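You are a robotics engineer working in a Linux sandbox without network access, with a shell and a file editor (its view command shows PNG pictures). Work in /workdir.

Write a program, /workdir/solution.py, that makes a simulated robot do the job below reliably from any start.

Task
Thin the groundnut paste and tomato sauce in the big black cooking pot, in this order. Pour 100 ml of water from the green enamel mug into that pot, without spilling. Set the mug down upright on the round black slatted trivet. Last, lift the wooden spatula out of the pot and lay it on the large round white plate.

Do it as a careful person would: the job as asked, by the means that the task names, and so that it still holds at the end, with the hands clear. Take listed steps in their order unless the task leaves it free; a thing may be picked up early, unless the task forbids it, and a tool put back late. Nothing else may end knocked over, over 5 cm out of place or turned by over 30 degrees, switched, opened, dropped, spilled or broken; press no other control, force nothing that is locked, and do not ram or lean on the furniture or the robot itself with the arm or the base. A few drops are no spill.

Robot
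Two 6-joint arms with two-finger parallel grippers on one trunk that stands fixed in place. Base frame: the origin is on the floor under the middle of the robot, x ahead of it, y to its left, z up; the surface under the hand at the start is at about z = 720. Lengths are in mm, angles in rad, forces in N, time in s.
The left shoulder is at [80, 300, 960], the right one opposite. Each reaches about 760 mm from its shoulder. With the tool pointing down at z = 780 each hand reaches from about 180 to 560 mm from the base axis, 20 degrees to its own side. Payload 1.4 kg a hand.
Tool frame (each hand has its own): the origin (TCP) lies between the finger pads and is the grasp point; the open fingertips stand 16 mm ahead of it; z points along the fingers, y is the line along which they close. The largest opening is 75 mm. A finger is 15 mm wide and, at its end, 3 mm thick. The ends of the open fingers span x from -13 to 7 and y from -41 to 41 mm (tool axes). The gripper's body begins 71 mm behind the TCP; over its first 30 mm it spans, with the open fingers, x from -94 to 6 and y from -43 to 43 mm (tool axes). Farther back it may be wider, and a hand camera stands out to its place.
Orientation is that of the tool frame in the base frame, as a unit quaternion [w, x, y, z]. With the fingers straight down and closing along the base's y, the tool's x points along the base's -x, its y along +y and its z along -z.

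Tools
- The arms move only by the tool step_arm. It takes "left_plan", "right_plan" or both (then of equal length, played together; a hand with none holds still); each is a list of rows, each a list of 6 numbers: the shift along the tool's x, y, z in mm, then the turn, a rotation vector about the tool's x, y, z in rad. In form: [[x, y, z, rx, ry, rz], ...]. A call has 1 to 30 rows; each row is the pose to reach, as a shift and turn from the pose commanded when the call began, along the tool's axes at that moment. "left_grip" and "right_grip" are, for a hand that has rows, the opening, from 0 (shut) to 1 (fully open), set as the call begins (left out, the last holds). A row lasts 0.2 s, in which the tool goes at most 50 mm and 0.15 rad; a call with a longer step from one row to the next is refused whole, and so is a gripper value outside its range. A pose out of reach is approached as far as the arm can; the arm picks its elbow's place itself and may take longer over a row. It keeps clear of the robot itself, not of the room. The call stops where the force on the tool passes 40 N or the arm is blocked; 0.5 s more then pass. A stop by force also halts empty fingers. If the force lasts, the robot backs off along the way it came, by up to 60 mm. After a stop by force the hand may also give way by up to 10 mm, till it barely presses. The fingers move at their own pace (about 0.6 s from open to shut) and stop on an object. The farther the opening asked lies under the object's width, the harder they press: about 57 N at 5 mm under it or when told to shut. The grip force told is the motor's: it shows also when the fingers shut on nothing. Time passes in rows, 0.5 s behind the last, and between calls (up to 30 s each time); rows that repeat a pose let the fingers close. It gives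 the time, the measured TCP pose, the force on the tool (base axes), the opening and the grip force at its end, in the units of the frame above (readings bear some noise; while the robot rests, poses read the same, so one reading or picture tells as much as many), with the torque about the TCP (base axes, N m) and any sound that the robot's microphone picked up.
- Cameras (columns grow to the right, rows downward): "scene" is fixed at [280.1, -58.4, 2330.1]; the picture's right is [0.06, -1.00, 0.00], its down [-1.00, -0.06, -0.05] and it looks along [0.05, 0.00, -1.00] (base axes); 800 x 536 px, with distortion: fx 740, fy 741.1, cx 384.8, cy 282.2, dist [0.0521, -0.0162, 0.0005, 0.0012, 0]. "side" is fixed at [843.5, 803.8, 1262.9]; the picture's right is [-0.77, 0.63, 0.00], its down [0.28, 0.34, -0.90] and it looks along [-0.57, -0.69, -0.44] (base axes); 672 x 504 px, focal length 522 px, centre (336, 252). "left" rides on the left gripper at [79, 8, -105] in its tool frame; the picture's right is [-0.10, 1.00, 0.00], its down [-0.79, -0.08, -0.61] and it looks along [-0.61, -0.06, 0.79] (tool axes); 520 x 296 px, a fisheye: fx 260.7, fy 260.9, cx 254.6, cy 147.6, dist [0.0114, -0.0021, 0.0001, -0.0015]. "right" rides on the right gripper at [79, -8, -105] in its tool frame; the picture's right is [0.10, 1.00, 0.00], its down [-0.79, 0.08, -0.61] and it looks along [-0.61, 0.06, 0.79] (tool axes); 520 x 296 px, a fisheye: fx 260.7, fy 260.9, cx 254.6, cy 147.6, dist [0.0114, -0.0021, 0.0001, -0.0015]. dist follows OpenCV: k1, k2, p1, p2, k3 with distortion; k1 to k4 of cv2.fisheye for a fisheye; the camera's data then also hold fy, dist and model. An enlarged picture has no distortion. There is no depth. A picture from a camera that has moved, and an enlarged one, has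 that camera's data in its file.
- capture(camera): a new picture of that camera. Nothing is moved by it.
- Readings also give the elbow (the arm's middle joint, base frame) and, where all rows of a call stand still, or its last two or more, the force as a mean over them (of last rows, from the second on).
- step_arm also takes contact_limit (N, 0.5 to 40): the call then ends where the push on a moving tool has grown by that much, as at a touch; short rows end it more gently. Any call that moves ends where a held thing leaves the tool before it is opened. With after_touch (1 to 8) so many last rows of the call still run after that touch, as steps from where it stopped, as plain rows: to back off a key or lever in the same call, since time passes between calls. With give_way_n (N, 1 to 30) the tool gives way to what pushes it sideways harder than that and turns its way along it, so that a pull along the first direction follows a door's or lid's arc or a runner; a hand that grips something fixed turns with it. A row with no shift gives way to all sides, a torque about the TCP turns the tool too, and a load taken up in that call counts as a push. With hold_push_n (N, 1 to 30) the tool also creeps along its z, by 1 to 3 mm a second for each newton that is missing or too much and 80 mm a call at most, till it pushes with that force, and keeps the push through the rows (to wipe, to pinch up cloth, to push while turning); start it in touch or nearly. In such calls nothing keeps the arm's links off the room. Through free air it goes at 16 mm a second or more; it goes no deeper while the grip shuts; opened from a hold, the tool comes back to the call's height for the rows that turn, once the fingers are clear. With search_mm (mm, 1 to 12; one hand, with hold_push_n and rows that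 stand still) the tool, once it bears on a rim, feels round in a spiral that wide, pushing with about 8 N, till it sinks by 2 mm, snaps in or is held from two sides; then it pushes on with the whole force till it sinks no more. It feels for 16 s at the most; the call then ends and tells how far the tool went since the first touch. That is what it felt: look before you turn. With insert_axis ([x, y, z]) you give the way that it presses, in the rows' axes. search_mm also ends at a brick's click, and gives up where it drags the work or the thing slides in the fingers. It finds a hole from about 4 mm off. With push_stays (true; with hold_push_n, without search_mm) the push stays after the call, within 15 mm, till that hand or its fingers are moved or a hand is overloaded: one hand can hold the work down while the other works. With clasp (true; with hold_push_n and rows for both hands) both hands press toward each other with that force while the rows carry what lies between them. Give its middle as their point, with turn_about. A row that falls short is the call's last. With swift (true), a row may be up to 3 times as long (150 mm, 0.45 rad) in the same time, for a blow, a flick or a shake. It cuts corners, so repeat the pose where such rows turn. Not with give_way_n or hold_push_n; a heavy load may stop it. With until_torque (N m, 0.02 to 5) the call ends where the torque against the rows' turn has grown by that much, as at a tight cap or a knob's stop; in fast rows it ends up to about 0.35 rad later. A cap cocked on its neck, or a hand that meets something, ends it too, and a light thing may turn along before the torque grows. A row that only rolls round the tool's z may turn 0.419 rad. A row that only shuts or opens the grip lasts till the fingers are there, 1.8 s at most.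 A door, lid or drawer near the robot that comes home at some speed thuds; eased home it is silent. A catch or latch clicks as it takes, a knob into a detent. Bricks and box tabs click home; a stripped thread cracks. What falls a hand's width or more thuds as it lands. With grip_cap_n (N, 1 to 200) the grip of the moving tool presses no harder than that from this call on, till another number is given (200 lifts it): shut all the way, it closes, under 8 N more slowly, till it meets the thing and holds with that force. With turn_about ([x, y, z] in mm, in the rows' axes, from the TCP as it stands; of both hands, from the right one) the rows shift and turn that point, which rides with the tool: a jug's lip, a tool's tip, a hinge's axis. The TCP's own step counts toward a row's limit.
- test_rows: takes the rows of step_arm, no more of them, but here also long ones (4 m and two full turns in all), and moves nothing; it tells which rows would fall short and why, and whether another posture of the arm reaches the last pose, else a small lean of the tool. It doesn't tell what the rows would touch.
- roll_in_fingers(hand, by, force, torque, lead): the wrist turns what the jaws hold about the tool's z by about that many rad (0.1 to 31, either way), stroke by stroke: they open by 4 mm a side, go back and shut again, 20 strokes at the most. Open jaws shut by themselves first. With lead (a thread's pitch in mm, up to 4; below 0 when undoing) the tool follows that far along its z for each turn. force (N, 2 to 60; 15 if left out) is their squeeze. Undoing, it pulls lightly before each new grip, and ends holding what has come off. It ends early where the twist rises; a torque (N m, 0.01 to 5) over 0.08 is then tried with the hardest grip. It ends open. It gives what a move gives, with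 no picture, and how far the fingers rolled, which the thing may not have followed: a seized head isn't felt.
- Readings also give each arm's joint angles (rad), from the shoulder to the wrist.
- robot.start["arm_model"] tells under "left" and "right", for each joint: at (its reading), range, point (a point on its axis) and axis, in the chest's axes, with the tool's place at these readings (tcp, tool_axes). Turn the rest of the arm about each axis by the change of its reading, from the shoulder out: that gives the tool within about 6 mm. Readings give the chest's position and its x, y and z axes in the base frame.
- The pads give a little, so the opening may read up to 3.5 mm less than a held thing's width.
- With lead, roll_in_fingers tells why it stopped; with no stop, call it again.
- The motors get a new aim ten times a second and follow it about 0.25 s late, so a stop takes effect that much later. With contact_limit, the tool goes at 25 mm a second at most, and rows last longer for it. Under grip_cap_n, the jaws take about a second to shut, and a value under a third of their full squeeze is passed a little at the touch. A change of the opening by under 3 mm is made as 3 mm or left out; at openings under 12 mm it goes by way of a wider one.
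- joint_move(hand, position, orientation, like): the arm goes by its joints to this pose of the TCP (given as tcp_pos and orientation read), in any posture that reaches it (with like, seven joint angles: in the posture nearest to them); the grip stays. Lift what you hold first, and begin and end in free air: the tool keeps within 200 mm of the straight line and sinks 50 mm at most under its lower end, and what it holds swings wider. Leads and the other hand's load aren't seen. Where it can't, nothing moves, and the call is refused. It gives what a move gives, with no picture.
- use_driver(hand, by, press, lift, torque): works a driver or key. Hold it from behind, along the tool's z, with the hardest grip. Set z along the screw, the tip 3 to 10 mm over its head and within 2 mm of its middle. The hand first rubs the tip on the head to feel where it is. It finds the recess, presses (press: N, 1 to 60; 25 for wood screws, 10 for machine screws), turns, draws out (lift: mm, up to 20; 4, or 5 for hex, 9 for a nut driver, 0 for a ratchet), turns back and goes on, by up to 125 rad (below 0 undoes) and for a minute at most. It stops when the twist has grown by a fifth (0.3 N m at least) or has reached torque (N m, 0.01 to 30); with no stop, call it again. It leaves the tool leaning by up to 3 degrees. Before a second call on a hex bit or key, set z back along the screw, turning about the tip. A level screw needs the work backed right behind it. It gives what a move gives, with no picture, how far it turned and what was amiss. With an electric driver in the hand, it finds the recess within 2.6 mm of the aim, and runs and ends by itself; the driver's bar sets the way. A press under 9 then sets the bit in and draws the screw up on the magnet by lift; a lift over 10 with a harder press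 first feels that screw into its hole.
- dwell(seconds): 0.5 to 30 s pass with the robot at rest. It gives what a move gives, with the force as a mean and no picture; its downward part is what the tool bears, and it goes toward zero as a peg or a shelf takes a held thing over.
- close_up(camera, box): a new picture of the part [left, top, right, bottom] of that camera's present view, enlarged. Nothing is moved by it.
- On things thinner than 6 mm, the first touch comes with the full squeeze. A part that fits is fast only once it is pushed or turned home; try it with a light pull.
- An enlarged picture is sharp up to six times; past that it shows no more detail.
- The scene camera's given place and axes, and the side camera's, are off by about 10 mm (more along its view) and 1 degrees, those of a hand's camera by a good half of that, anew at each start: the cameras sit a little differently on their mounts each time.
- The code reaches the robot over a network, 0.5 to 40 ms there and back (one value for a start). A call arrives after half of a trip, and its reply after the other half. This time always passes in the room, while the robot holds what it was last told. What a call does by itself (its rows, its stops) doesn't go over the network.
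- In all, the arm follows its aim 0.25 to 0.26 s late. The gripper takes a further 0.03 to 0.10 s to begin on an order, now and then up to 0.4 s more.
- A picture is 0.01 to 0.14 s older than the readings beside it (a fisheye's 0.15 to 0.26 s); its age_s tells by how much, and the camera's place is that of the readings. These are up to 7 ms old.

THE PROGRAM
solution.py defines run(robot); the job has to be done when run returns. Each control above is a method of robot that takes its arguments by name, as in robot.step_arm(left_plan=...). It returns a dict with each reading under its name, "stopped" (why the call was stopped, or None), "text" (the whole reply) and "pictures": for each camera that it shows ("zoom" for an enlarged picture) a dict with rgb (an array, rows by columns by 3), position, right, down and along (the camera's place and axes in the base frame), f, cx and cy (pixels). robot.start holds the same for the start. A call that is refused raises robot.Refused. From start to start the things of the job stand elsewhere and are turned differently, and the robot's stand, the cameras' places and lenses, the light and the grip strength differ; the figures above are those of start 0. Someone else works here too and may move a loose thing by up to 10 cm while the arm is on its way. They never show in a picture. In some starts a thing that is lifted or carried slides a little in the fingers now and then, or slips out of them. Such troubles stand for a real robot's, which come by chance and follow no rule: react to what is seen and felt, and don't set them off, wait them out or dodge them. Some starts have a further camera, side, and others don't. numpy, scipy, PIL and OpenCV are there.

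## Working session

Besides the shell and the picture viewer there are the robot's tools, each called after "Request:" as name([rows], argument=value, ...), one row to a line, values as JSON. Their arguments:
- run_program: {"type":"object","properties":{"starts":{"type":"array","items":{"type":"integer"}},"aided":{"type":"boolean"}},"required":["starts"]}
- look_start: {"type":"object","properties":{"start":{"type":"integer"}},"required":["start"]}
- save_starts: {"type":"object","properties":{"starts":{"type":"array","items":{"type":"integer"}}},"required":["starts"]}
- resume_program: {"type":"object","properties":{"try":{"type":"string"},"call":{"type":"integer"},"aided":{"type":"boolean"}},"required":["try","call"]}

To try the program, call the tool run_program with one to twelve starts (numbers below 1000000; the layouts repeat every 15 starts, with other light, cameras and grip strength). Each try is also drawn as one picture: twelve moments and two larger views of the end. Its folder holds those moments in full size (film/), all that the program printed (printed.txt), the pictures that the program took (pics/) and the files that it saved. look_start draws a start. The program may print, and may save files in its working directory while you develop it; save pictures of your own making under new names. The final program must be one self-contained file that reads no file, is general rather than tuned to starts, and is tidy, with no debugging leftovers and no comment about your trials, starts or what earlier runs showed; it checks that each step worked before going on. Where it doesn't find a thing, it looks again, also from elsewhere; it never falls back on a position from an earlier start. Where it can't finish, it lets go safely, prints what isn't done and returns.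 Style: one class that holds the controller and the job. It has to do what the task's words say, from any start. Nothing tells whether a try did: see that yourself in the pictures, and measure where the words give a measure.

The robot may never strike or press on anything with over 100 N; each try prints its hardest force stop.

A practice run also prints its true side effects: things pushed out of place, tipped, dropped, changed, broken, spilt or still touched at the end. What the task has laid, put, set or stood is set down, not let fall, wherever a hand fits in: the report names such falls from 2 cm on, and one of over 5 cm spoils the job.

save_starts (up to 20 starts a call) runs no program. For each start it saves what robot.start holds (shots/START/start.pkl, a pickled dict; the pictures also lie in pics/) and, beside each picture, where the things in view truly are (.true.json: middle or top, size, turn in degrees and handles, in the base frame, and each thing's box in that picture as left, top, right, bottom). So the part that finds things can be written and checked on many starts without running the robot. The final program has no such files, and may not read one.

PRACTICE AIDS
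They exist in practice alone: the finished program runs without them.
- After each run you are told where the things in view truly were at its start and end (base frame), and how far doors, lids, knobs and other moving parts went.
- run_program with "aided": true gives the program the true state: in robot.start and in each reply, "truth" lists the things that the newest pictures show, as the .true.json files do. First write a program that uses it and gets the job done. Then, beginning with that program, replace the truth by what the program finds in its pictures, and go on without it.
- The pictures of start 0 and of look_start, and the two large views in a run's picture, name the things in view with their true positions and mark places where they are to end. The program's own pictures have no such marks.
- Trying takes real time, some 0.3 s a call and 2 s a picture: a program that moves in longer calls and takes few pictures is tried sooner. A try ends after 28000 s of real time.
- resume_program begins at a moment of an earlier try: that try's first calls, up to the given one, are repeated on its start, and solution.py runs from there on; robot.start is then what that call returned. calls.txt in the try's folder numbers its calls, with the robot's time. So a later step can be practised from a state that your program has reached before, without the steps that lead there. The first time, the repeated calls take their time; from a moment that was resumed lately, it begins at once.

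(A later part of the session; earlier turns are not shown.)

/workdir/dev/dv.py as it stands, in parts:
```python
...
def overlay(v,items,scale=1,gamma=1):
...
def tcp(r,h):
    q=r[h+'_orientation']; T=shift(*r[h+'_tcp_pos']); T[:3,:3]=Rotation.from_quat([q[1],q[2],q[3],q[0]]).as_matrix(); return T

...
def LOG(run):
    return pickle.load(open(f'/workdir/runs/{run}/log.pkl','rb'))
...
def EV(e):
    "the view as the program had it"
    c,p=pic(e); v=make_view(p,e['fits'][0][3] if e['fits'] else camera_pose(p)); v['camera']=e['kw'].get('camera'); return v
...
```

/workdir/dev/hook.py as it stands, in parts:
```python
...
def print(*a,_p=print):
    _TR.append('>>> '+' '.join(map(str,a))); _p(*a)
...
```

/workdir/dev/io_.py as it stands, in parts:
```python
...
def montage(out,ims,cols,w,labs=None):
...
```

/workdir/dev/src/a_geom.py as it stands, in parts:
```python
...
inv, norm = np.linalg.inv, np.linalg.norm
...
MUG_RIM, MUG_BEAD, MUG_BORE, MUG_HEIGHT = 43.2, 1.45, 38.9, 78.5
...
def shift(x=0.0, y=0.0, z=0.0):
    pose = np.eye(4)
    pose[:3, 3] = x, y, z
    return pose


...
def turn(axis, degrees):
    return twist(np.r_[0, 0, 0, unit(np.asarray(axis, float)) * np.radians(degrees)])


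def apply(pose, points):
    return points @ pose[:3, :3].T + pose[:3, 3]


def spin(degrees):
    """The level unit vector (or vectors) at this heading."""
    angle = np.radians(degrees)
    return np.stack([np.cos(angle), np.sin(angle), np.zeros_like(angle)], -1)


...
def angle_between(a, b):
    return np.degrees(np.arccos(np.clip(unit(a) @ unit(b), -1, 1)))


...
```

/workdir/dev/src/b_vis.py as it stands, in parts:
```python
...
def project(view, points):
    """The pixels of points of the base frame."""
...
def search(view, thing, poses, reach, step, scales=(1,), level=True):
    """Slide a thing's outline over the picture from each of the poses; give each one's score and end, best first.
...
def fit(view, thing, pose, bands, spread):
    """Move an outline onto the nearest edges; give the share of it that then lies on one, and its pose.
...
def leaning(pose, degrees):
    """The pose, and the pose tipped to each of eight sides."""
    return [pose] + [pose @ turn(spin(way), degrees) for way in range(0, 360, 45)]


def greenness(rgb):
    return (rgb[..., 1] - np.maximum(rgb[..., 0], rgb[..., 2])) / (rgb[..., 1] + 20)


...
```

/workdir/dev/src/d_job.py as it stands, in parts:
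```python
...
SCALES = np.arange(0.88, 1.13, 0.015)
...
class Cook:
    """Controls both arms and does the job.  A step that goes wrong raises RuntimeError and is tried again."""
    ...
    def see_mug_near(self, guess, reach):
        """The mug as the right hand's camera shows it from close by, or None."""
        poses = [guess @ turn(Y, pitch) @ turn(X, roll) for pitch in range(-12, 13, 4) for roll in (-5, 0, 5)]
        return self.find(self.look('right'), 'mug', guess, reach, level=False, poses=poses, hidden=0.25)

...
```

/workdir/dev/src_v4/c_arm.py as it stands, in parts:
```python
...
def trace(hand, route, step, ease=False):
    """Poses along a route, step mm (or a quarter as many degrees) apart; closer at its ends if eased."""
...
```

```bash
cd /workdir; cat runs/021_start214/printed.txt; grep -n -i -E "trouble|stop|left the|slip" runs/021_start214/trace.txt | cut -c1-220 | head -20; cat dev/hook.py; cat dev/build.sh
```

```text
Trouble: stopped in row 8 (left hand): the held thing left the tool; the commanded pose is now the measured one.
The spatula slipped out of the fingers on the way.
About 98 ml of water went into the pot.
The job is done.
152:95 t138.5 lay_spatula/sight_plate l n29 p[418.8  77.8 883.1] F[ 3.1 -1.9  1.3] o0.0 g41.5 stopped in row 8 (left hand): the held thing left the tool; the commanded pose is now the measured one 
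153:>>> Trouble: stopped in row 8 (left hand): the held thing left the tool; the commanded pose is now the measured one.
206:>>> The spatula slipped out of the fingers on the way.


# ======== development logging (not part of the final program)
import pickle as _pk, sys as _sys, traceback as _tb, time as _tm
np.set_printoptions(precision=1,suppress=True,linewidth=200)
_LOG=[]; _TR=[]
def _who():
    f=_sys._getframe(2); n=[]
    while f:
        if 'self' in f.f_locals and type(f.f_locals['self']).__name__=='Cook' and f.f_code.co_name not in('run','_run','persist','<lambda>','<genexpr>','pour_and_stand','play','tip','move','look','<listcomp>'): n.append(f.f_code.co_name)
        f=f.f_back
    return '/'.join(n[::-1][-3:])
class _Proxy:
    def __init__(s,r): s._r=r; s.start=r.start; s.Refused=r.Refused; s._n=0; s._keep('start',{},r.start,'')
    def _keep(s,name,kw,rep,who):
        d={k:v for k,v in rep.items() if k!='pictures'}
        d['pictures']={c:dict({k:v for k,v in p.items() if k!='rgb'},png=cv2.imencode('.png',p['rgb'])[1]) for c,p in (rep.get('pictures') or {}).items()}
        _LOG.append(dict(name=name,kw=kw,rep=d,who=who,fits=[]))
    def __getattr__(s,name):
        def call(**kw):
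            who=_who(); rep=getattr(s._r,name)(**kw); s._keep(name,kw,rep,who); i=len(_LOG)-1
            if name=='step_arm':
                h='left' if 'left_plan' in kw else 'right'
                _TR.append(f"{i} t{rep['t']} {who} {h[0]} n{len(kw[h+'_plan'])} p{np.array(rep[h+'_tcp_pos'])} F{np.array(rep[h+'_wrist_force'])} o{rep[h+'_opening']} g{rep[h+'_grip_force']} {rep['stopped'] or ''} {[ (k[:30],rep[k]) for k in rep if 'reach' in k or 'sound' in k or 'heard' in k or 'micro' in k] or ''}")
            else:
                tr=[f"{t['name'][-3:]}{np.array(t['centre']).astype(int)}y{t.get('yaw'):.0f}t{t.get('tilt')}" for t in rep.get('truth') or [] if 'centre' in t and t['name'] in('enamel mug','wooden spatula')]
                _TR.append(f"{i} {who} {name} {kw.get('camera')} {' '.join(tr)}")
            return rep
        return call
_fit0,_wd0,_hh0=fit,water_depth,handle_heading
_BUF=[None]
def _note(view,thing,pose,sh,T):
    _LOG[-1]['fits'].append((thing,sh,T,view['pose'],view['rgb'].shape,view['f']))
    _TR.append(f"      fit {thing} {sh:.2f} {T[:3,3]} tilt {angle_between(T[:3,2],Z):.1f}@{heading(T[:,2]):.0f} yaw {heading(T[:,0]):.0f} moved {norm(T[:3,3]-pose[:3,3]):.1f}")
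def fit(view,thing,pose,*a):
    sh,T=_fit0(view,thing,pose,*a)
    if _BUF[0] is None: _note(view,thing,pose,sh,T)
    else: _BUF[0].append((sh,T))
    return sh,T
_find0=Cook.find
def _find(self,view,thing,guess,*a,**k):
    _BUF[0]=[]; o=_find0(self,view,thing,guess,*a,**k); b=_BUF[0]; _BUF[0]=None
    _note(view,thing,guess,*max(b,key=lambda x:x[0])); _LOG[-1].setdefault('finds',[]).append((thing,guess,a,k))
    if o is None: _TR[-1]+=' NOT FOUND'
    return o
Cook.find=_find
def print(*a,_p=print):
    _TR.append('>>> '+' '.join(map(str,a))); _p(*a)
def water_depth(*a):
    o=_wd0(*a); _TR.append(f"      water {o[0]:.3f} {o[1]:.1f}"); return o
def handle_heading(*a):
    o=_hh0(*a); _TR.append(f"      handle {o[0]:.2f} {o[1]}"); return o
_stm=Cook.see_tipped_mug
def _stm2(self,*a):
    o=_stm(self,*a); _TR.append(f"      TILT {angle_between(o[1][:3,2],Z):.2f}@{heading(o[1][:,2]):.0f} rel {o[1][:3,3]-self.places['pot'][:3,3]}"); return o
Cook.see_tipped_mug=_stm2
def run(robot):
    t=_tm.process_time()
    try: Cook(_Proxy(robot)).run()
    except Exception: _TR.append(_tb.format_exc()); print(_tb.format_exc()[-900:])
    finally:
        _TR.append('cpu %.0f'%(_tm.process_time()-t))
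        _pk.dump(_LOG,open('log.pkl','wb')); open('trace.txt','w').write('\n'.join(_TR)+'\n')
#!/bin/bash
cd /workdir/dev; if [ "$1" = final ]; then cat src/*.py > ../solution.py; else cat src/*.py hook.py $@ > ../solution.py; fi; python -m py_compile ../solution.py && echo built
```

```bash
cd /workdir; python - <<'E'
import glob,re
for f in sorted(glob.glob('runs/*/trace.txt')):
    L=[l for l in open(f) if re.match(r'\d+ t\d',l)]
    out=[];on=False
    for l in L:
        p=l.split()
        if p[3]!='r': continue
        m=re.search(r' o([\d.]+) g([\d.]+)',l); o=float(m[1]); g=float(m[2])
        if 'take_mug/grip' in l and g>20: on=True; out.append(f'| grip {o}'); os=[]; continue
        if on:
            if 'lift_mug' in l:
                z=re.search(r'p\[(.*?)\]',l)[1].split()[2]; out.append(f'lift {o}')
            elif 'left the tool' in l: out.append(f'LOST@{p[2]} {min(os or [0])}-{max(os or [0])}'); on=False
            elif 'release' in l: out.append(f'{min(os or [0])}-{max(os or [0])}'); on=False
            else: os.append(o)
    if out: print(f[5:-10],' '.join(out))
E
```

```text
007_start0 | grip 6.8 | grip 6.8
007_start1 | grip 7.1 | grip 7.1
007_start2 | grip 6.7 | grip 6.5
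007_start3 | grip 7.1 | grip 7.1 | grip 7.1
007_start4 | grip 6.6 | grip 6.6 | grip 6.6
007_start5 | grip 6.8 | grip 6.8
008_start0 | grip 7.0 6.8-7.0 | grip 7.3 | grip 6.8
008_start1 | grip 6.8 6.8-6.8 | grip 6.5
008_start2 | grip 7.0 | grip 7.0 6.8-7.0 | grip 6.7 | grip 6.7 6.5-6.7 | grip 7.0 | grip 7.0 6.8-7.0
008_start4 | grip 6.8 | grip 6.5 6.3-6.5 | grip 6.5 | grip 6.5 6.5-6.8 | grip 7.3
009_start11 | grip 6.6 6.6-6.6
009_start5 | grip 7.0 | grip 7.0 6.8-6.8
009_start6 | grip 6.8 6.7-6.8
009_start7 | grip 6.5 6.2-6.5
009_start9 | grip 6.5 | grip 6.5 LOST@pour/carry_to 6.5-6.5 | grip 7.3 | grip 7.3 7.3-7.3
012_start10 | grip 6.8 6.2-6.8
012_start12 | grip 7.0 6.9-7.0
012_start13 | grip 7.2 LOST@pour/carry_to/carry 7.2-7.2
012_start14 | grip 6.8 6.8-6.8
012_start6 | grip 6.9 6.7-6.8
012_start7 | grip 22.9 | grip 22.6 22.4-22.4 | grip 7.0 6.7-7.0
012_start8 | grip 7.0 6.6-6.6
013_start105 | grip 6.8 lift 6.8 5.1-5.3
013_start106 | grip 7.3 lift 7.3 7.3-7.3
013_start107 | grip 6.8 lift 6.5 6.5-6.5
013_start108 | grip 7.0 lift 7.0 6.6-7.0
013_start110 | grip 6.3 lift 6.3 6.3-6.3
013_start112 | grip 7.0 lift 7.0 lift 7.0 5.8-7.0
016_start11 | grip 7.0 lift 7.0 7.0-7.0
016_start4 | grip 7.3 lift 7.3 0.0-20.2 | grip 6.9 lift 6.9 6.8-6.9
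016_start6 | grip 6.6 lift 6.6 5.0-20.5
016_start8 | grip 7.0 lift 7.0 6.6-7.0
017_start105 | grip 6.7 lift 6.7
017_start106 | grip 7.6 lift 7.6
017_start108 | grip 7.3 lift 7.3
018_start106 | grip 7.6 lift 7.6
018_start108 | grip 7.0 lift 7.0
019_start105 | grip 6.8 lift 6.8 6.5-6.8 | grip 6.7 lift 6.7
019_start106 | grip 7.0 lift 7.0
019_start108 | grip 7.0 lift 7.0 6.6-7.0 | grip 7.7 lift 7.7
020_start108 | grip 7.0 lift 7.0
021_start214 | grip 7.0 lift 7.0 6.7-7.0
021_start216 | grip 7.5 lift 7.5 6.5-7.1
021_start218 | grip 7.4 lift 7.3 7.2-7.3
021_start219 | grip 7.0 lift 7.0 6.8-7.0
021_start220 | grip 7.0 lift 3.5 3.1-3.8
021_start221 | grip 7.5 lift 3.7 LOST@pour/carry_to/carry 0-0 | grip 7.1 lift 7.1 6.8-7.1
021_start222 | grip 8.0 lift 8.0 7.5-8.0
021_start223 | grip 7.6 lift 7.6 6.8-7.6
021_start224 | grip 6.8 lift 6.6 6.6-6.6
021_start225 | grip 7.0 lift 6.6 6.6-6.6
```

View /workdir/runs/021_start221/film.png

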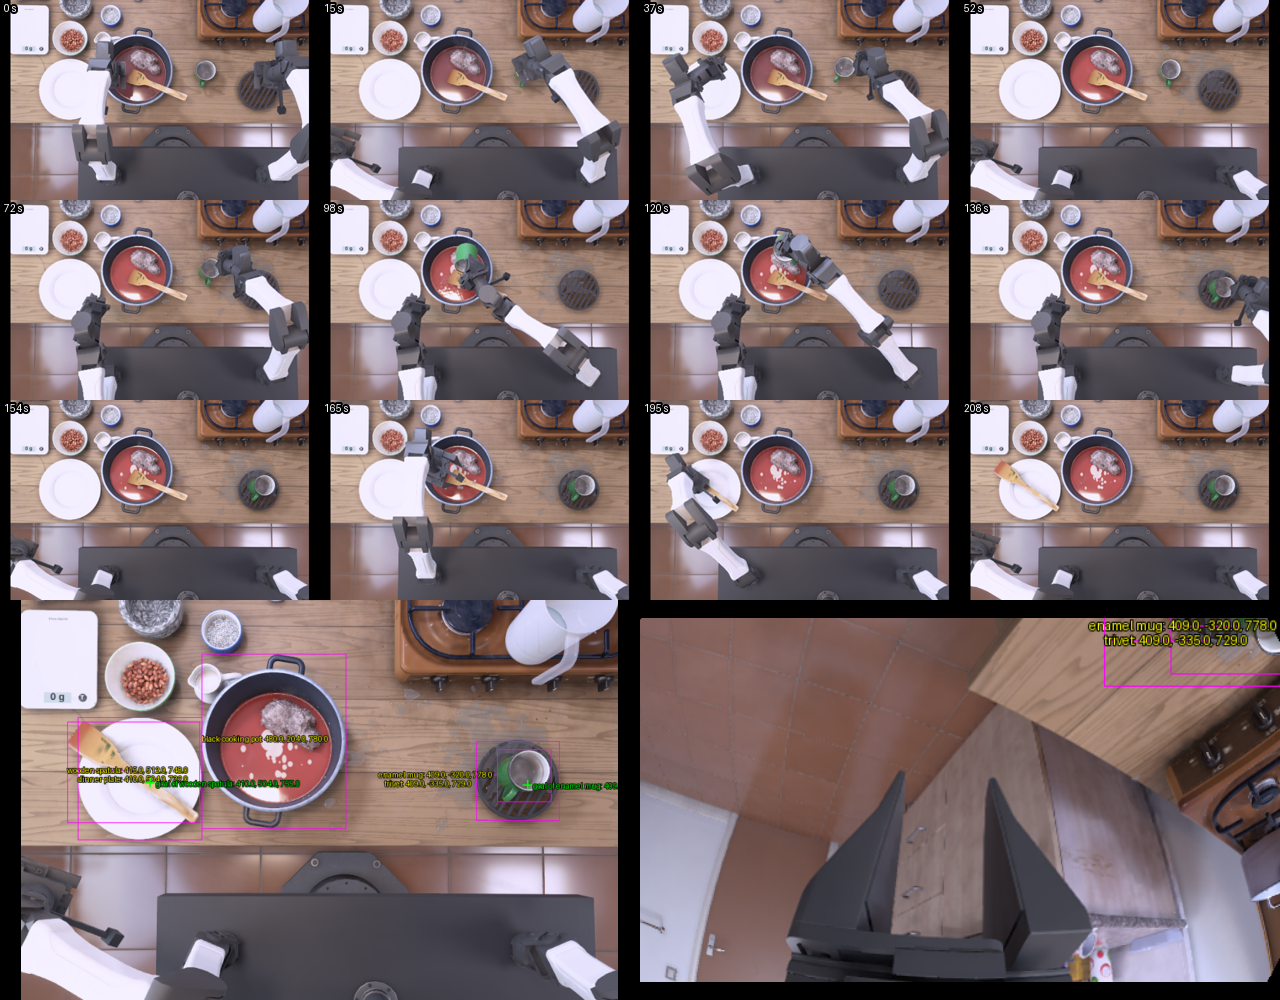

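```bash
cd /workdir; cut -c1-150 runs/021_start220/trace.txt | sed -n 18,48p; grep -n -E "check_pinch" -A1 runs/021_start22[0-3]/trace.txt runs/021_start219/trace.txt | cut -c1-170; cat dev/sh.py
```

```text
10 take_mug/inspect_mug capture right 
      fit mug 1.00 [ 366.3 -252.4  799.8] tilt 1.7@164 yaw -0 moved 30.0
11 take_mug/inspect_mug/enlarge close_up right 
      fit mug 0.87 [ 367.4 -251.5  799.7] tilt 1.6@177 yaw -0 moved 1.4
      water 0.079 47.4
12 t15.6 take_mug/grip r n1 p[ 293.3 -257.9  925.7] F[2.2 1.  0.6] o42.0 g0.2  
13 t19.4 take_mug r n16 p[ 386.3 -302.5  837.1] F[-0.3 -0.7  2.2] o42.0 g0.0  
14 take_mug/see_mug_near capture right 
      fit mug 0.92 [ 363.  -253.8  796.5] tilt 0.9@-156 yaw 57 moved 5.9
15 t21.6 take_mug/steer r n5 p[ 377.7 -301.9  828.7] F[ 0.5 -0.1  0.2] o42.0 g0.1  
16 take_mug/see_mug_near capture right 
      fit mug 0.89 [ 362.9 -255.1  797. ] tilt 1.1@-166 yaw 57 moved 1.4
17 t24.7 take_mug/steer r n10 p[ 397.  -278.3  785.2] F[-0.9 -1.   1.9] o42.0 g0.0  
18 t25.7 take_mug/grip r n1 p[ 396.8 -276.8  784.8] F[-1.2 -1.1  0.4] o17.8 g0.1  
19 t26.6 take_mug/grip r n1 p[ 397.9 -277.1  785. ] F[1.6 0.2 0.8] o7.0 g51.0  
20 t31.6 watch_pot/travel/carry l n22 p[ 521.5  341.8 1003.8] F[-4.2 -1.4 -1.3] o74.9 g0.1  
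21 t32.7 pour/watch_pot/grip l n1 p[ 521.6  341.5 1004. ] F[-3.5 -2.4 -0.9] o0.0 g35.3  
22 pour/watch_pot capture left 
      fit pot 0.94 [481.3 112.8 845. ] tilt 2.0@-170 yaw 0 moved 13.0
23 pour/watch_pot capture left 
      fit pot 0.93 [481.1 112.9 845. ] tilt 2.1@-169 yaw 0 moved 6.2
24 t35.7 pour/lift_mug/carry r n9 p[ 401.4 -278.2  821.7] F[ 0.6 -0.8 -2.2] o3.5 g50.5  
25 t42.2 pour/carry_to/carry r n30 p[518.2 -35.  974.4] F[-6.5 -4.9 -5.2] o3.5 g51.5  
26 t44.1 pour/carry_to/carry r n7 p[524.8  68.2 981.1] F[-6.  -7.3 -5.3] o3.5 g50.9  
27 pour/_stm2/see_tipped_mug capture left 
      fit pot 0.85 [480.9 112.9 845.2] tilt 2.0@-171 yaw 0 moved 0.4
28 _stm2/see_tipped_mug/enlarge close_up left 
      fit mug 0.59 [527.   15.1 920.9] tilt 35.1@135 yaw 39 moved 108.5
      TILT 34.09@129 rel [ 32.9 -46.1 102.9]
29 t46.8 pour r n7 p[503.3  94.4 995.6] F[-5.1 -6.7 -5.3] o3.5 g51.0  
30 pour/_stm2/see_tipped_mug capture left 
runs/021_start220/trace.txt:93:55 set_mug_down/check_pinch/see_mug_near capture right 
runs/021_start220/trace.txt-94-      fit mug 0.50 [ 359.2 -354.9  891.7] tilt 30.8@4 yaw -7 moved 34.8 NOT FOUND
--
runs/021_start221/trace.txt:135:80 set_mug_down/check_pinch/see_mug_near capture right 
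runs/021_start221/trace.txt-136-      fit mug 0.62 [ 330.8 -236.7  921.9] tilt 22.1@6 yaw 17 moved 7.2
--
runs/021_start222/trace.txt:89:52 set_mug_down/check_pinch/see_mug_near capture right 
runs/021_start222/trace.txt-90-      fit mug 0.70 [ 429.2 -273.9  918.5] tilt 15.1@-11 yaw 7 moved 5.6
--
runs/021_start223/trace.txt:80:47 set_mug_down/check_pinch/see_mug_near capture right 
runs/021_start223/trace.txt-81-      fit mug 0.72 [ 367.  -305.   911.9] tilt 17.1@-12 yaw 2 moved 5.6
--
runs/021_start219/trace.txt:99:58 set_mug_down/check_pinch/see_mug_near capture right 
runs/021_start219/trace.txt-100-      fit mug 0.68 [ 395.5 -239.6  918.7] tilt 20.6@-1 yaw 13 moved 6.5
# sh.py cols w run:idx,idx|run:pattern ...
from dv import *
import re,os
ims=[];labs=[]
if os.path.exists('/workdir/view/a.png'): os.remove('/workdir/view/a.png')
for a in sys.argv[3:]:
    r,ii=a.split(':'); L=LOG(r)
    I=list(map(int,ii.split(','))) if ii[0].isdigit() else [i for i,e in enumerate(L) if e['rep']['pictures'] and re.search(ii,e['who']+' '+e['name']+' '+str(e['kw'].get('camera')))]
    for i in I:
        if L[i]['rep']['pictures']: ims.append(EO(L[i])); labs.append(f"{r[-8:]}:{i} "+' '.join('%.2f'%f[1] for f in L[i]['fits']))
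montage('a.png',ims,int(sys.argv[1]),int(sys.argv[2]),labs)
```

```bash
cd /workdir/dev; python sh.py 2 640 021_start220:55 021_start221:80 021_start220:16 021_start221:14,37 021_start220:28; sed -n 90,125p ../runs/021_start220/trace.txt | cut -c1-150
```

```text
53 t82.1 set_mug_down/sight_trivet/carry r n2 p[ 325.2 -386.5  903. ] F[-2.7  0.7 -3.1] o3.1 g50.9  
54 set_mug_down/sight_trivet capture right 
      fit trivet 0.99 [ 400.3 -439.   734.9] tilt 2.0@125 yaw -0 moved 32.5
55 set_mug_down/check_pinch/see_mug_near capture right 
      fit mug 0.50 [ 359.2 -354.9  891.7] tilt 30.8@4 yaw -7 moved 34.8 NOT FOUND
56 t85.6 set_mug_down/carry r n10 p[ 355.1 -466.6  847.4] F[0.3 1.1 0.1] o3.1 g51.2  
57 t87.3 set_mug_down/steer r n6 p[ 387.4 -475.9  838.8] F[-4.8  0.7  4.9] o3.1 g50.9  
58 set_mug_down/check_unmoved capture right 
      fit trivet 0.67 [ 396.7 -443.   734.8] tilt 2.0@122 yaw -2 moved 5.4
59 t88.2 set_mug_down/put_down/feel_down r n2 p[ 390.  -476.9  838.1] F[-3.4 -0.2  6.4] o3.1 g51.1  
60 t89.2 set_mug_down/put_down/feel_down r n2 p[ 393.2 -478.8  836.6] F[-2.8  0.   6.7] o3.1 g50.9  
61 t90.1 set_mug_down/put_down/feel_down r n2 p[ 395.5 -480.1  834.7] F[-4.4  0.2  8.3] o3.5 g51.2  
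62 t91.0 set_mug_down/put_down/feel_down r n2 p[ 398.5 -481.9  832. ] F[-2.4 -0.4  6.4] o3.5 g51.0  
63 t91.9 set_mug_down/put_down/feel_down r n2 p[ 399.8 -482.9  830.1] F[-2.5 -0.6  7.8] o3.8 g51.1  
64 t92.8 set_mug_down/put_down/feel_down r n2 p[ 401.7 -484.2  828.4] F[-2.5  0.   7.8] o3.8 g50.8  
65 t93.7 set_mug_down/put_down/feel_down r n2 p[ 404.3 -484.6  827.5] F[-2.9 -0.1 10.8] o3.8 g50.8  
66 t94.6 put_down/release/grip r n1 p[ 393.7 -479.6  811.9] F[ 0.7 -0.8  2.3] o16.1 g0.2  
67 t95.5 put_down/release/grip r n1 p[ 389.1 -478.1  806.7] F[ 0.3 -1.5  1.5] o38.1 g0.3  
68 t98.5 set_mug_down/put_down/release r n12 p[ 363.7 -472.6  903.3] F[ 0.8  0.6 -2.5] o38.1 g0.2  
69 t100.4 inspect_mug/travel/carry r n7 p[ 375.8 -417.2  955.3] F[-4.5  1.5 -0.7] o38.1 g0.0  
70 inspect_mug capture right 
      fit mug 0.98 [ 421.  -453.7  818.2] tilt 1.9@119 yaw 0 moved 24.6
71 inspect_mug/enlarge close_up right 
      fit mug 0.86 [ 422.6 -453.6  817.4] tilt 1.7@131 yaw 0 moved 1.7
      water 0.131 67.8
72 t105.7 park/travel/carry l n22 p[182.3 559.4 985.5] F[ 1.7  1.5 -0.3] o0.0 g35.1  
73 t108.6 park/travel/carry r n12 p[ 180.8 -558.4  986.5] F[ 0.2  1.4 -1.3] o38.1 g0.2  
74 survey capture scene 
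      fit trivet 0.81 [ 371.9 -454.5  739.1] tilt 1.3@84 yaw 3 moved 204.6
75 spot/spot_mug/enlarge close_up scene 
      fit mug 0.97 [ 394.2 -465.9  825. ] tilt 1.3@101 yaw 8 moved 31.4
      handle 1.00 15
76 lay_spatula/survey capture scene 
      fit pot 0.99 [466.7 100.3 838.5] tilt 0.2@35 yaw 0 moved 132.5
      fit plate 1.00 [366.6 440.2 749.5] tilt 0.2@-159 yaw 4 moved 190.7
      fit spatula 0.96 [406.3  31.3 824.2] tilt 33.3@64 yaw 64 moved 8.6
```

View /workdir/view/a.png

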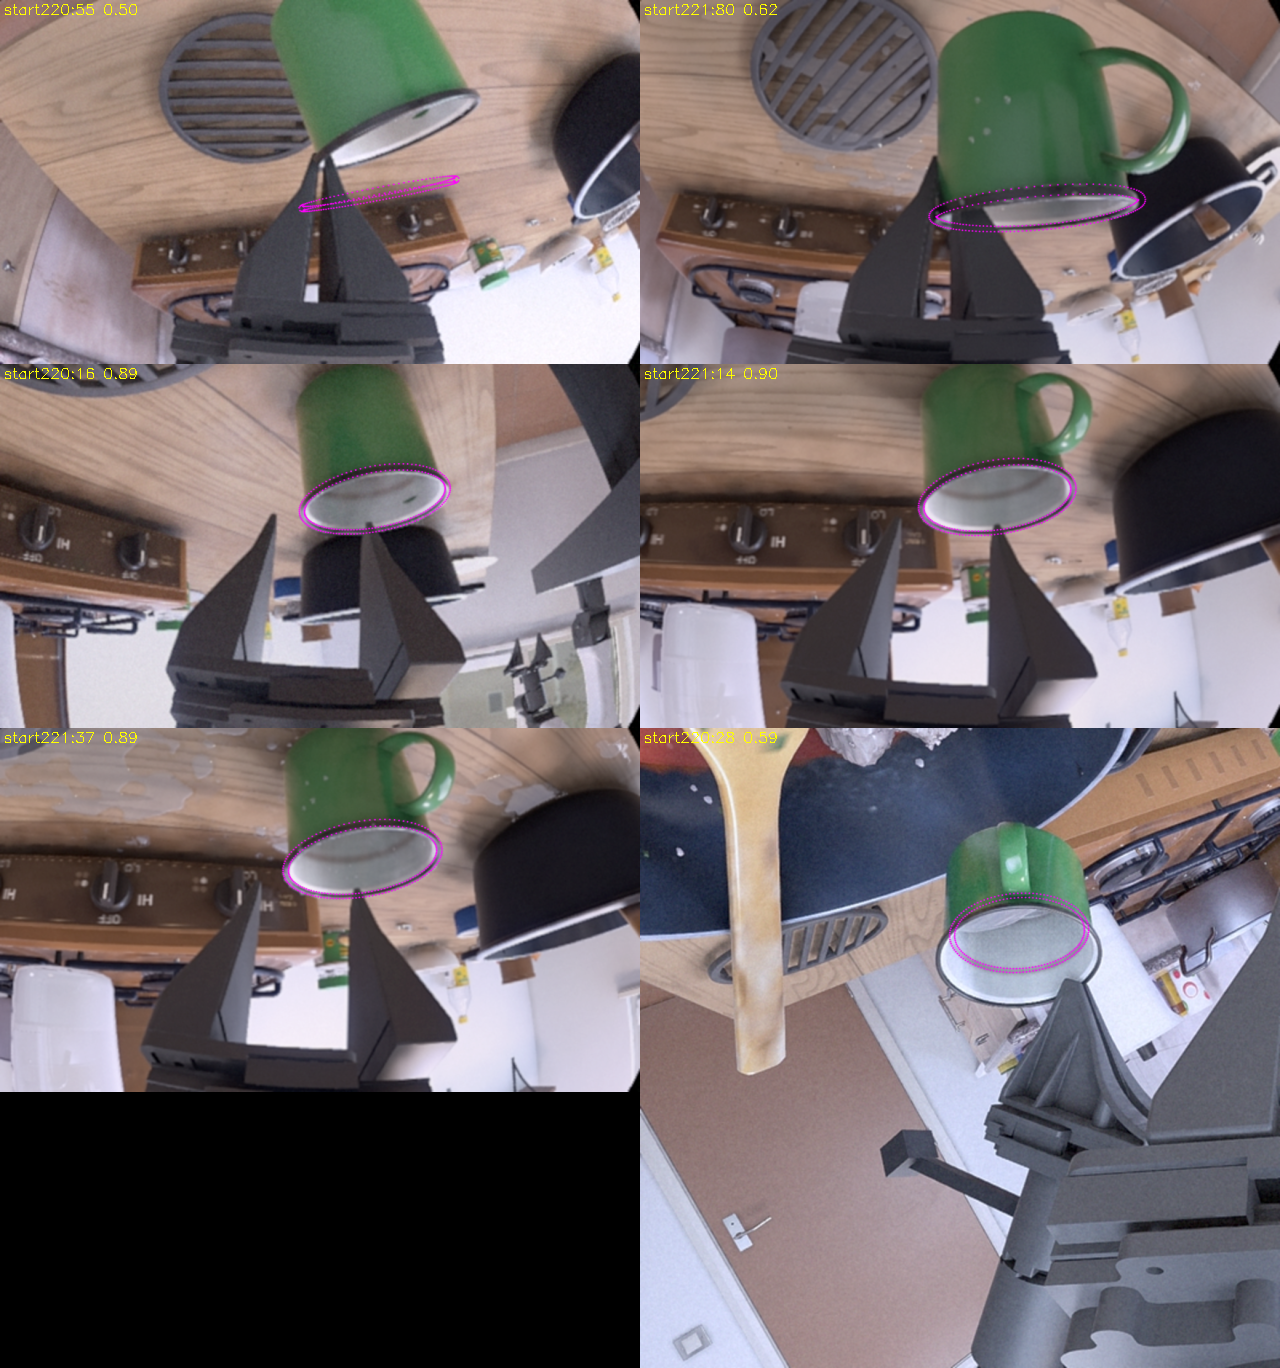

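```bash
cd /workdir/dev; cat dv.py; cat t_rep.py; grep -E "TILT|^[0-9]+ t.*pour" ../runs/021_start220/trace.txt | cut -c1-120; for r in 013_start105 013_start112 021_start216; do grep -E "check_pinch" -A1 ../runs/$r/trace.txt | tail -1; grep -E "^[0-9]+ t.* r n" ../runs/$r/trace.txt | grep -E "g[456]" | sed -E 's/^([0-9]+) .* o([0-9.]+) .*/\1:\2/' | tr '\n' ' '; echo; done
```

```text
from scipy.optimize import least_squares
import sys,time,pickle,glob,json
from io_ import *
for _f in sorted(glob.glob('/workdir/dev/src/*.py')): exec(compile(open(_f).read(),_f,'exec'))
np.set_printoptions(precision=2,suppress=True,linewidth=170)
def V(p): return make_view(p,camera_pose(p))
def overlay(v,items,scale=1,gamma=1):
    im=(255*(v['rgb']/255)**gamma).astype(np.uint8)
    if scale!=1: im=cv2.resize(im,None,fx=scale,fy=scale,interpolation=cv2.INTER_CUBIC)
    im=np.ascontiguousarray(im)
    for o,T,*col in items:
        if isinstance(o,str): o=OUTLINES[o][0]
        pts=apply(T,o(inv(T)[:3]@v['pose'][:,3])[0]) if callable(o) else apply(T,o)
        for u,w in (project(v,pts)+.5)*scale-.5:
            if abs(u)<1e4 and abs(w)<1e4: cv2.circle(im,(int(u*16),int(w*16)),12,col[0] if col else (255,0,255),-1,cv2.LINE_AA,4)
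    return im
def tcp(r,h):
    q=r[h+'_orientation']; T=shift(*r[h+'_tcp_pos']); T[:3,:3]=Rotation.from_quat([q[1],q[2],q[3],q[0]]).as_matrix(); return T

def strip(v,T,R,bead,span):
    T=facing(T,heading(T[:3,3]-v['pose'][:3,3])); eye=inv(T)[:3]@v['pose'][:,3]
    out=spin(np.arange(-180,180,.25)); side=unit(np.cross(np.cross(Z,out),eye-R*out))
    g=R*out+np.linspace(-span,span,100)[:,None,None]*side
    im=np.nan_to_num(sample(v['rgb'],project(v,apply(T,g)))); im=255*(im/255)**.7
    for o in(-bead,bead): im[int((o+span)*49.5/span+.5),::6]=(255,0,0)
    return im

def LOG(run):
    return pickle.load(open(f'/workdir/runs/{run}/log.pkl','rb'))
def pic(e):
    c,p=next(iter(e['rep']['pictures'].items())); p=dict(p); p['rgb']=cv2.imdecode(p.pop('png'),1); return c,p
def EV(e):
    "the view as the program had it"
    c,p=pic(e); v=make_view(p,e['fits'][0][3] if e['fits'] else camera_pose(p)); v['camera']=e['kw'].get('camera'); return v
def EO(e,scale=2,gamma=.8):
    v=EV(e); return overlay(v,[(f[0],f[2]) for f in e['fits']],scale if v['rgb'].shape[1]<600 else 1,gamma)
def tru(e,n):
    for t in e['rep'].get('truth') or []:
        if t['name']==n and 'centre' in t: return t
# replay a logged run through the present source, as long as the calls match
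from dv import *
import dv
class Stop(BaseException): pass
class Rep:
    Refused=ZeroDivisionError
    def __init__(s,run,upto=10**9): s.L=LOG(run); s.i=0; s.upto=upto; s.start=s.rep(s.L[0])
    def rep(s,e):
        d=dict(e['rep']); d['pictures']={c:dict({k:v for k,v in p.items() if k!='png'},rgb=cv2.imdecode(p['png'],1)) for c,p in d['pictures'].items()}; return d
    def __getattr__(s,name):
        def call(**kw):
            s.i+=1
            if s.i>=len(s.L) or s.i>s.upto or s.L[s.i]['name']!=name: raise Stop(s.i,name)
            return s.rep(s.L[s.i])
        return call
def replay(run,upto=10**9,cls=None):
    r=Rep(run,upto); c=(cls or Cook)(r)
    try: c.run()
    except Stop as e: print('stopped at',e)
    return c
if __name__=='__main__':
    class C(Cook):
        def choose(s,h,o,ignore=None,enough=28):
            try: return Cook.choose(s,h,o,ignore,enough)
            except RuntimeError:
                print('here',s.room(h,s.command[h][None]),reach_margin(h,s.command[h]),reach_margin(h,s.tool(h)))
                for x in sorted(o,key=lambda x:x[0])[:3]: print('     ',[(p[:3,3].astype(int).tolist(),round(s.room(h,p[None],ignore)),round(float(reach_margin(h,laden(p))))) for p in trace(h,x[1],60)])
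                raise
    replay(sys.argv[1],int(sys.argv[2]),C)
21 t32.7 pour/watch_pot/grip l n1 p[ 521.6  341.5 1004. ] F[-3.5 -2.4 -0.9] o0.0 g35.3  
24 t35.7 pour/lift_mug/carry r n9 p[ 401.4 -278.2  821.7] F[ 0.6 -0.8 -2.2] o3.5 g50.5  
25 t42.2 pour/carry_to/carry r n30 p[518.2 -35.  974.4] F[-6.5 -4.9 -5.2] o3.5 g51.5  
26 t44.1 pour/carry_to/carry r n7 p[524.8  68.2 981.1] F[-6.  -7.3 -5.3] o3.5 g50.9  
      TILT 34.09@129 rel [ 32.9 -46.1 102.9]
29 t46.8 pour r n7 p[503.3  94.4 995.6] F[-5.1 -6.7 -5.3] o3.5 g51.0  
      TILT 40.79@126 rel [  8.6   3.1 115.1]
32 t51.3 pour r n17 p[486.9  95.1 975.7] F[ 4.1  6.2 -1.3] o3.5 g51.2  
      TILT 53.24@130 rel [-1.1 -2.1 88.6]
35 t55.8 pour r n17 p[474.4 104.  982.6] F[ 2.9  5.4 -1.3] o3.1 g50.4  
      TILT 71.42@134 rel [-0.5 -0.6 90.3]
38 t58.1 pour r n6 p[471.  107.2 984.4] F[ 3.5  4.4 -1.7] o3.1 g51.1  
      TILT 73.70@134 rel [-1.5  1.8 92.4]
41 t60.0 pour r n4 p[469.9 107.6 984.3] F[ 2.2  2.7 -1.6] o3.1 g51.2  
      TILT 74.26@134 rel [-2.1  2.2 92.6]
44 t65.1 pour/wait r n20 p[469.7 107.7 984.4] F[ 1.7  2.8 -1.4] o3.1 g51.1  
      TILT 74.19@134 rel [-2.5  2.6 92.8]
47 t68.2 pour r n10 p[ 501.2   80.6 1018.7] F[-5.5 -6.7 -3.8] o3.1 g50.9  
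48 t70.3 pour/wait r n8 p[ 501.3   80.6 1018.8] F[-5.5 -5.3 -4.6] o3.1 g50.9  
49 t72.5 pour r n10 p[ 527.4   60.  1020.2] F[-1.9 -1.1 -2.1] o3.1 g50.8  [('right hand out of reach, appro', "row 8 (ro
50 t74.6 pour/wait r n8 p[ 527.5   59.9 1020.3] F[-1.1 -2.4 -2.6] o3.1 g51.0  
      fit mug 0.58 [ 314.4 -408.   906.8] tilt 17.9@-16 yaw -19 moved 9.8
17:6.8 22:6.8 23:5.3 26:5.3 29:5.1 32:5.1 35:5.1 38:5.1 41:5.1 42:5.1 43:5.1 44:5.1 46:5.1 47:5.1 50:5.1 51:5.1 53:5.1 54:5.1 55:5.1 56:5.1 57:5.1 58:5.1 
      fit mug 0.67 [ 423.3 -327.6  911.1] tilt 15.2@-12 yaw -1 moved 7.4
22:7.0 26:7.0 28:7.0 30:7.0 31:6.5 32:6.5 35:6.5 38:6.5 41:6.5 44:6.5 47:6.3 50:6.3 53:5.9 56:5.9 59:5.9 60:5.9 61:5.9 62:5.9 64:5.8 67:5.8 68:5.8 70:5.8 71:5.8 72:5.8 73:5.8 74:5.8 75:5.8 76:5.8 77:5.8 78:5.8 
      fit mug 0.69 [ 356.2 -378.5  913.9] tilt 13.6@-26 yaw -11 moved 5.4
22:7.5 26:7.5 27:7.1 30:7.1 33:7.1 36:7.1 39:7.1 42:7.0 45:7.0 48:7.0 49:7.0 50:7.0 51:7.0 53:6.5 54:6.5 57:6.5 58:6.5 60:6.5 61:6.5 62:6.5 63:6.5 64:6.5 65:6.5 
```

```bash
cd /workdir/dev; cat > t_slid.py <<'E'
from t_rep import *
ims=[];labs=[]
for run in ['021_start220','013_start105','013_start112','021_start216','021_start221','021_start222','021_start223','021_start219','021_start218','021_start224','021_start225','021_start214']:
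    L=LOG(run)
    for i,e in enumerate(L):
        if 'check_pinch' in e['who']:
            v=EV(e); T=tcp(e['rep'],'right') if 'right_tcp_pos' in e['rep'] else None
            if T is None:
                T=[tcp(x['rep'],'right') for x in L[:i] if 'right_tcp_pos' in x['rep']][-1]
            g=e['finds'][0][1]
            c=Cook.__new__(Cook); c.look=lambda cam:v
            t=time.time()
            s=c.see_mug_near(g,14)
            t1=time.time()-t
            # broad
            hold=inv(g)@T
            piv=shift(0,-MUG_RIM,0)
            poses=[g@shift(z=-d)@piv@turn(X,-r)@turn(Y,p)@inv(piv) for d in (0,13,26) for r in (-5,5,15,25) for p in (-10,0,10)]
            t=time.time()
            m=search(v,'mug',poses,12,1,SCALES,False)
            f=sorted((fit(v,'mug',p,(2,1,.6),(20,20,20,5,5,.1)) for _,p in m),key=lambda x:-x[0])
            sh,P=f[0]
            print(run,i,'opening',[x['rep']['right_opening'] for x in L[:i] if 'right_opening' in x['rep']][-1],'old',None if s is None else (inv(s)@T)[:3,3],'broad %.2f'%sh,(inv(P)@T)[:3,3],'axis in guess',(inv(g)@P)[:3,2],'nominal',hold[:3,3],'%.1f %.1f'%(t1,time.time()-t))
            ims.append(overlay(v,[('mug',P)],2)); labs.append(run)
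montage('a.png',ims[:6],3,520,labs[:6])
E
python t_slid.py
```

```text
021_start220 55 opening 3.1 old None broad 0.62 [-52.99 -75.57  -3.75] axis in guess [0.18 0.4  0.9 ] nominal [  0.  -40.5 -13. ] 0.5 0.9
013_start105 49 opening 5.1 old [ -0.8  -35.74  -4.55] broad 0.63 [ -1.92 -41.45  -0.45] axis in guess [-0.03 -0.06  1.  ] nominal [  0.  -40.5 -13. ] 0.5 0.9
013_start112 66 opening 5.8 old [ -6.96 -38.89  -5.92] broad 0.65 [ -6.6  -39.12  -5.75] axis in guess [-0.1  -0.07  0.99] nominal [ -0.  -40.5 -13. ] 0.6 1.0
021_start216 56 opening 6.5 old [ -5.73 -38.1   -8.17] broad 0.70 [ -5.26 -38.21  -8.22] axis in guess [-0.13 -0.08  0.99] nominal [  0.  -40.5 -13. ] 0.5 0.9
021_start221 80 opening 7.1 old [  3.77 -36.61 -13.71] broad 0.63 [  1.02 -36.85 -13.28] axis in guess [ 0.01 -0.08  1.  ] nominal [ -0.  -40.5 -13. ] 0.5 0.9
021_start222 52 opening 7.5 old [ -4.3  -38.47 -12.65] broad 0.60 [-15.15 -47.89  -8.14] axis in guess [-0.15 -0.09  0.98] nominal [  0.  -40.5 -13. ] 0.5 0.9
021_start223 47 opening 6.8 old [ -6.23 -40.19  -7.24] broad 0.71 [ -5.51 -40.11  -7.33] axis in guess [-0.08 -0.09  0.99] nominal [ -0.  -40.5 -13. ] 0.5 0.9
021_start219 58 opening 6.8 old [ -1.77 -37.82 -14.02] broad 0.69 [ -2.15 -37.89 -13.88] axis in guess [-0.02 -0.1   0.99] nominal [ -0.  -40.5 -13. ] 0.5 0.9
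021_start218 59 opening 7.2 old [  3.3  -37.79 -12.49] broad 0.58 [  2.09 -37.77 -12.32] axis in guess [ 0.05 -0.08  1.  ] nominal [ -0.  -40.5 -13. ] 0.5 0.9
021_start224 56 opening 6.6 old [ -3.88 -40.2  -10.77] broad 0.66 [ -2.12 -39.27 -11.4 ] axis in guess [ 0.02 -0.07  1.  ] nominal [  0.  -40.5 -13. ] 0.5 0.9
021_start225 56 opening 6.6 old [ -9.12 -45.46  -9.45] broad 0.66 [ -3.82 -41.04 -11.38] axis in guess [ 0.02 -0.09  1.  ] nominal [ -0.  -40.5 -13. ] 0.5 0.9
021_start214 56 opening 6.7 old [  4.13 -36.61 -17.07] broad 0.66 [ -1.6  -38.74 -12.88] axis in guess [ 0.   -0.09  1.  ] nominal [ -0.  -40.5 -13. ] 0.5 0.9
```

View /workdir/view/a.png

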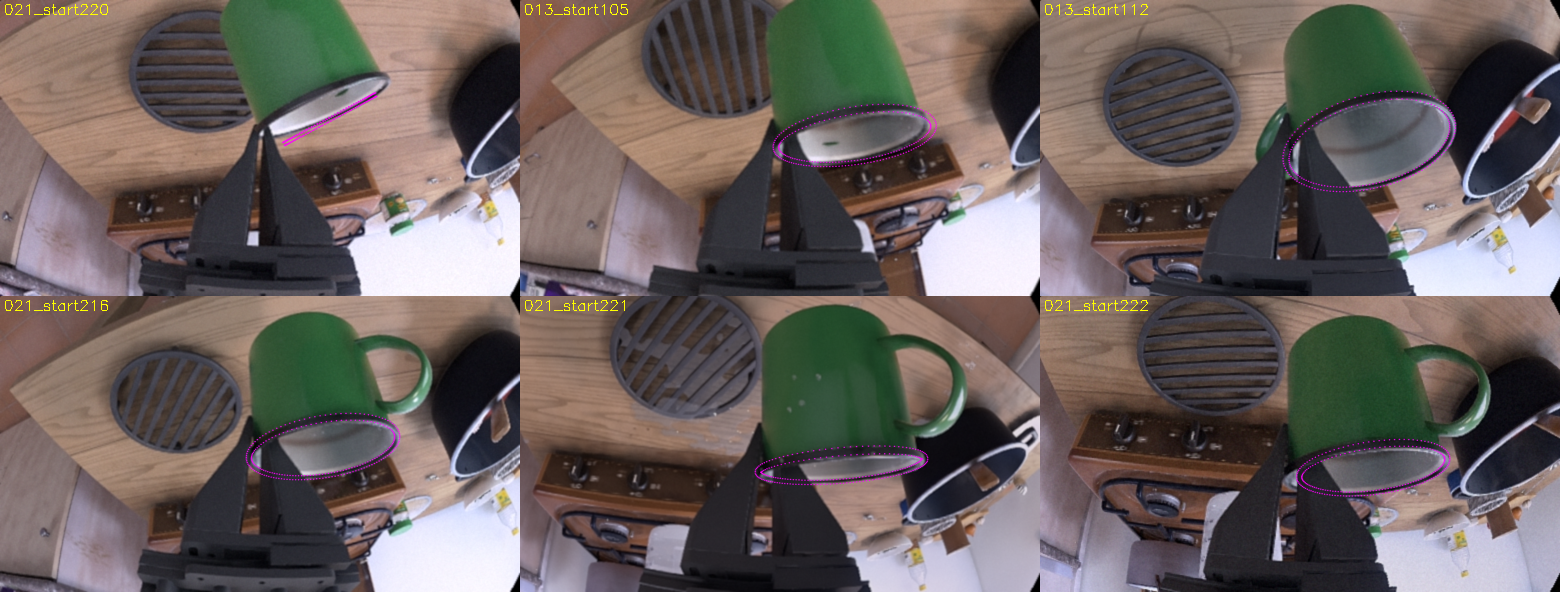

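```bash
cd /workdir/dev; cat > t_slid.py <<'E'
from t_rep import *
ims=[];labs=[]
def body_score(v,poses):
    "green inside the wall's silhouette, not green outside it"
    green=(greenness(v['rgb'])>0.05)
    out=[]
    wall=np.concatenate([41*spin(np.arange(0,360,15))-z*Z for z in (0,MUG_HEIGHT)])
    for p in poses:
        m=np.zeros(green.shape,np.uint8)
        cv2.fillConvexPoly(m,cv2.convexHull(project(v,apply(p,wall)).astype(np.int32)),1)
        cv2.fillConvexPoly(m,cv2.convexHull(project(v,apply(p,wall[:24])).astype(np.int32)),0)
        out.append((m&green).sum()/(m|green).sum())
    return np.array(out)
for run in ['021_start220','013_start105','013_start112','021_start216','021_start221','021_start222','021_start223','021_start219','021_start218','021_start224','021_start225','021_start214']:
    L=LOG(run)
    for i,e in enumerate(L):
        if 'check_pinch' in e['who']:
            v=EV(e); T=[tcp(x['rep'],'right') for x in L[:i] if 'right_tcp_pos' in x['rep']][-1]
            g=e['finds'][0][1]
            hold=inv(g)@T
            piv=shift(0,-MUG_RIM,0)
            P_=list(itertools.product(range(-8,9,8),range(0,29,4),range(0,36,5),range(-15,16,5)))
            poses=[g@shift(x,0,-d)@piv@turn(X,-r)@turn(Y,p)@inv(piv) for x,d,r,p in P_]
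            t=time.time()
            s=body_score(v,poses); k=s.argmax(); t1=time.time()-t
            b=poses[k]
            m=search(v,'mug',leaning(b,4),5,1,(1,),False)
            f=sorted((fit(v,'mug',p,(2,1,.6),(3,3,3,3,3,.1)) for _,p in m),key=lambda x:-x[0])
            sh,P=f[0]
            print(run,'o',[x['rep']['right_opening'] for x in L[:i] if 'right_opening' in x['rep']][-1],P_[k],'iou %.2f'%s[k],'rim %.2f'%sh,(inv(P)@T)[:3,3],'axis',(inv(g)@P)[:3,2],'vs body %.1f mm %.1f deg'%(norm((P-b)[:3,3]),angle_between(P[:3,2],b[:3,2])),'%.1f %.1f'%(t1,time.time()-t))
            ims.append(overlay(v,[('mug',P),(np.concatenate([41*spin(np.arange(0,360,5))-z*Z for z in (0,MUG_HEIGHT)]),b,(255,255,0))],2)); labs.append(run)
montage('a.png',ims[:6],3,520,labs[:6])
E
python t_slid.py
```

```text
021_start220 o 3.1 (0, 24, 15, 5) iou 0.92 rim 0.78 [ -1.34 -43.8    9.74] axis [0.1  0.26 0.96] vs body 1.6 mm 0.8 deg 0.2 0.3
013_start105 o 5.1 (8, 16, 0, 0) iou 0.94 rim 0.74 [ -7.07 -41.58   0.68] axis [-0.04 -0.02  1.  ] vs body 3.8 mm 2.5 deg 0.2 0.3
013_start112 o 5.8 (0, 0, 0, -10) iou 0.79 rim 0.56 [ -2.62 -38.02  -9.12] axis [-0.08 -0.04  1.  ] vs body 4.0 mm 5.7 deg 0.2 0.3
021_start216 o 6.5 (0, 0, 0, -10) iou 0.77 rim 0.69 [ -5.73 -38.11  -8.15] axis [-0.13 -0.08  0.99] vs body 5.4 mm 5.1 deg 0.2 0.3
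021_start221 o 7.1 (8, 0, 0, 0) iou 0.83 rim 0.66 [ -4.77 -40.6  -11.56] axis [ 0.01 -0.09  1.  ] vs body 4.0 mm 5.3 deg 0.2 0.3
021_start222 o 7.5 (8, 0, 0, -5) iou 0.77 rim 0.70 [ -5.7  -39.56 -11.7 ] axis [-0.12 -0.1   0.99] vs body 5.8 mm 6.2 deg 0.2 0.3
021_start223 o 6.8 (0, 4, 0, -5) iou 0.89 rim 0.73 [ -5.79 -40.02  -7.38] axis [-0.08 -0.09  0.99] vs body 5.5 mm 5.0 deg 0.2 0.3
021_start219 o 6.8 (8, 0, 0, 0) iou 0.80 rim 0.70 [ -2.89 -38.17 -13.58] axis [-0.02 -0.1   0.99] vs body 8.0 mm 6.0 deg 0.2 0.3
021_start218 o 7.2 (0, 4, 0, 5) iou 0.83 rim 0.61 [ -0.04 -38.29 -11.77] axis [ 0.04 -0.08  1.  ] vs body 6.6 mm 5.1 deg 0.2 0.3
021_start224 o 6.6 (0, 0, 0, 0) iou 0.91 rim 0.62 [  0.09 -37.99 -12.24] axis [ 0.02 -0.06  1.  ] vs body 3.8 mm 3.8 deg 0.2 0.3
021_start225 o 6.6 (0, 0, 0, 0) iou 0.88 rim 0.65 [ -1.82 -39.45 -12.13] axis [ 0.02 -0.09  1.  ] vs body 4.1 mm 5.3 deg 0.2 0.3
021_start214 o 6.7 (8, 12, 0, 15) iou 0.82 rim 0.40 [ -6.99 -42.05  -2.71] axis [0.32 0.09 0.94] vs body 4.7 mm 6.1 deg 0.2 0.3
```

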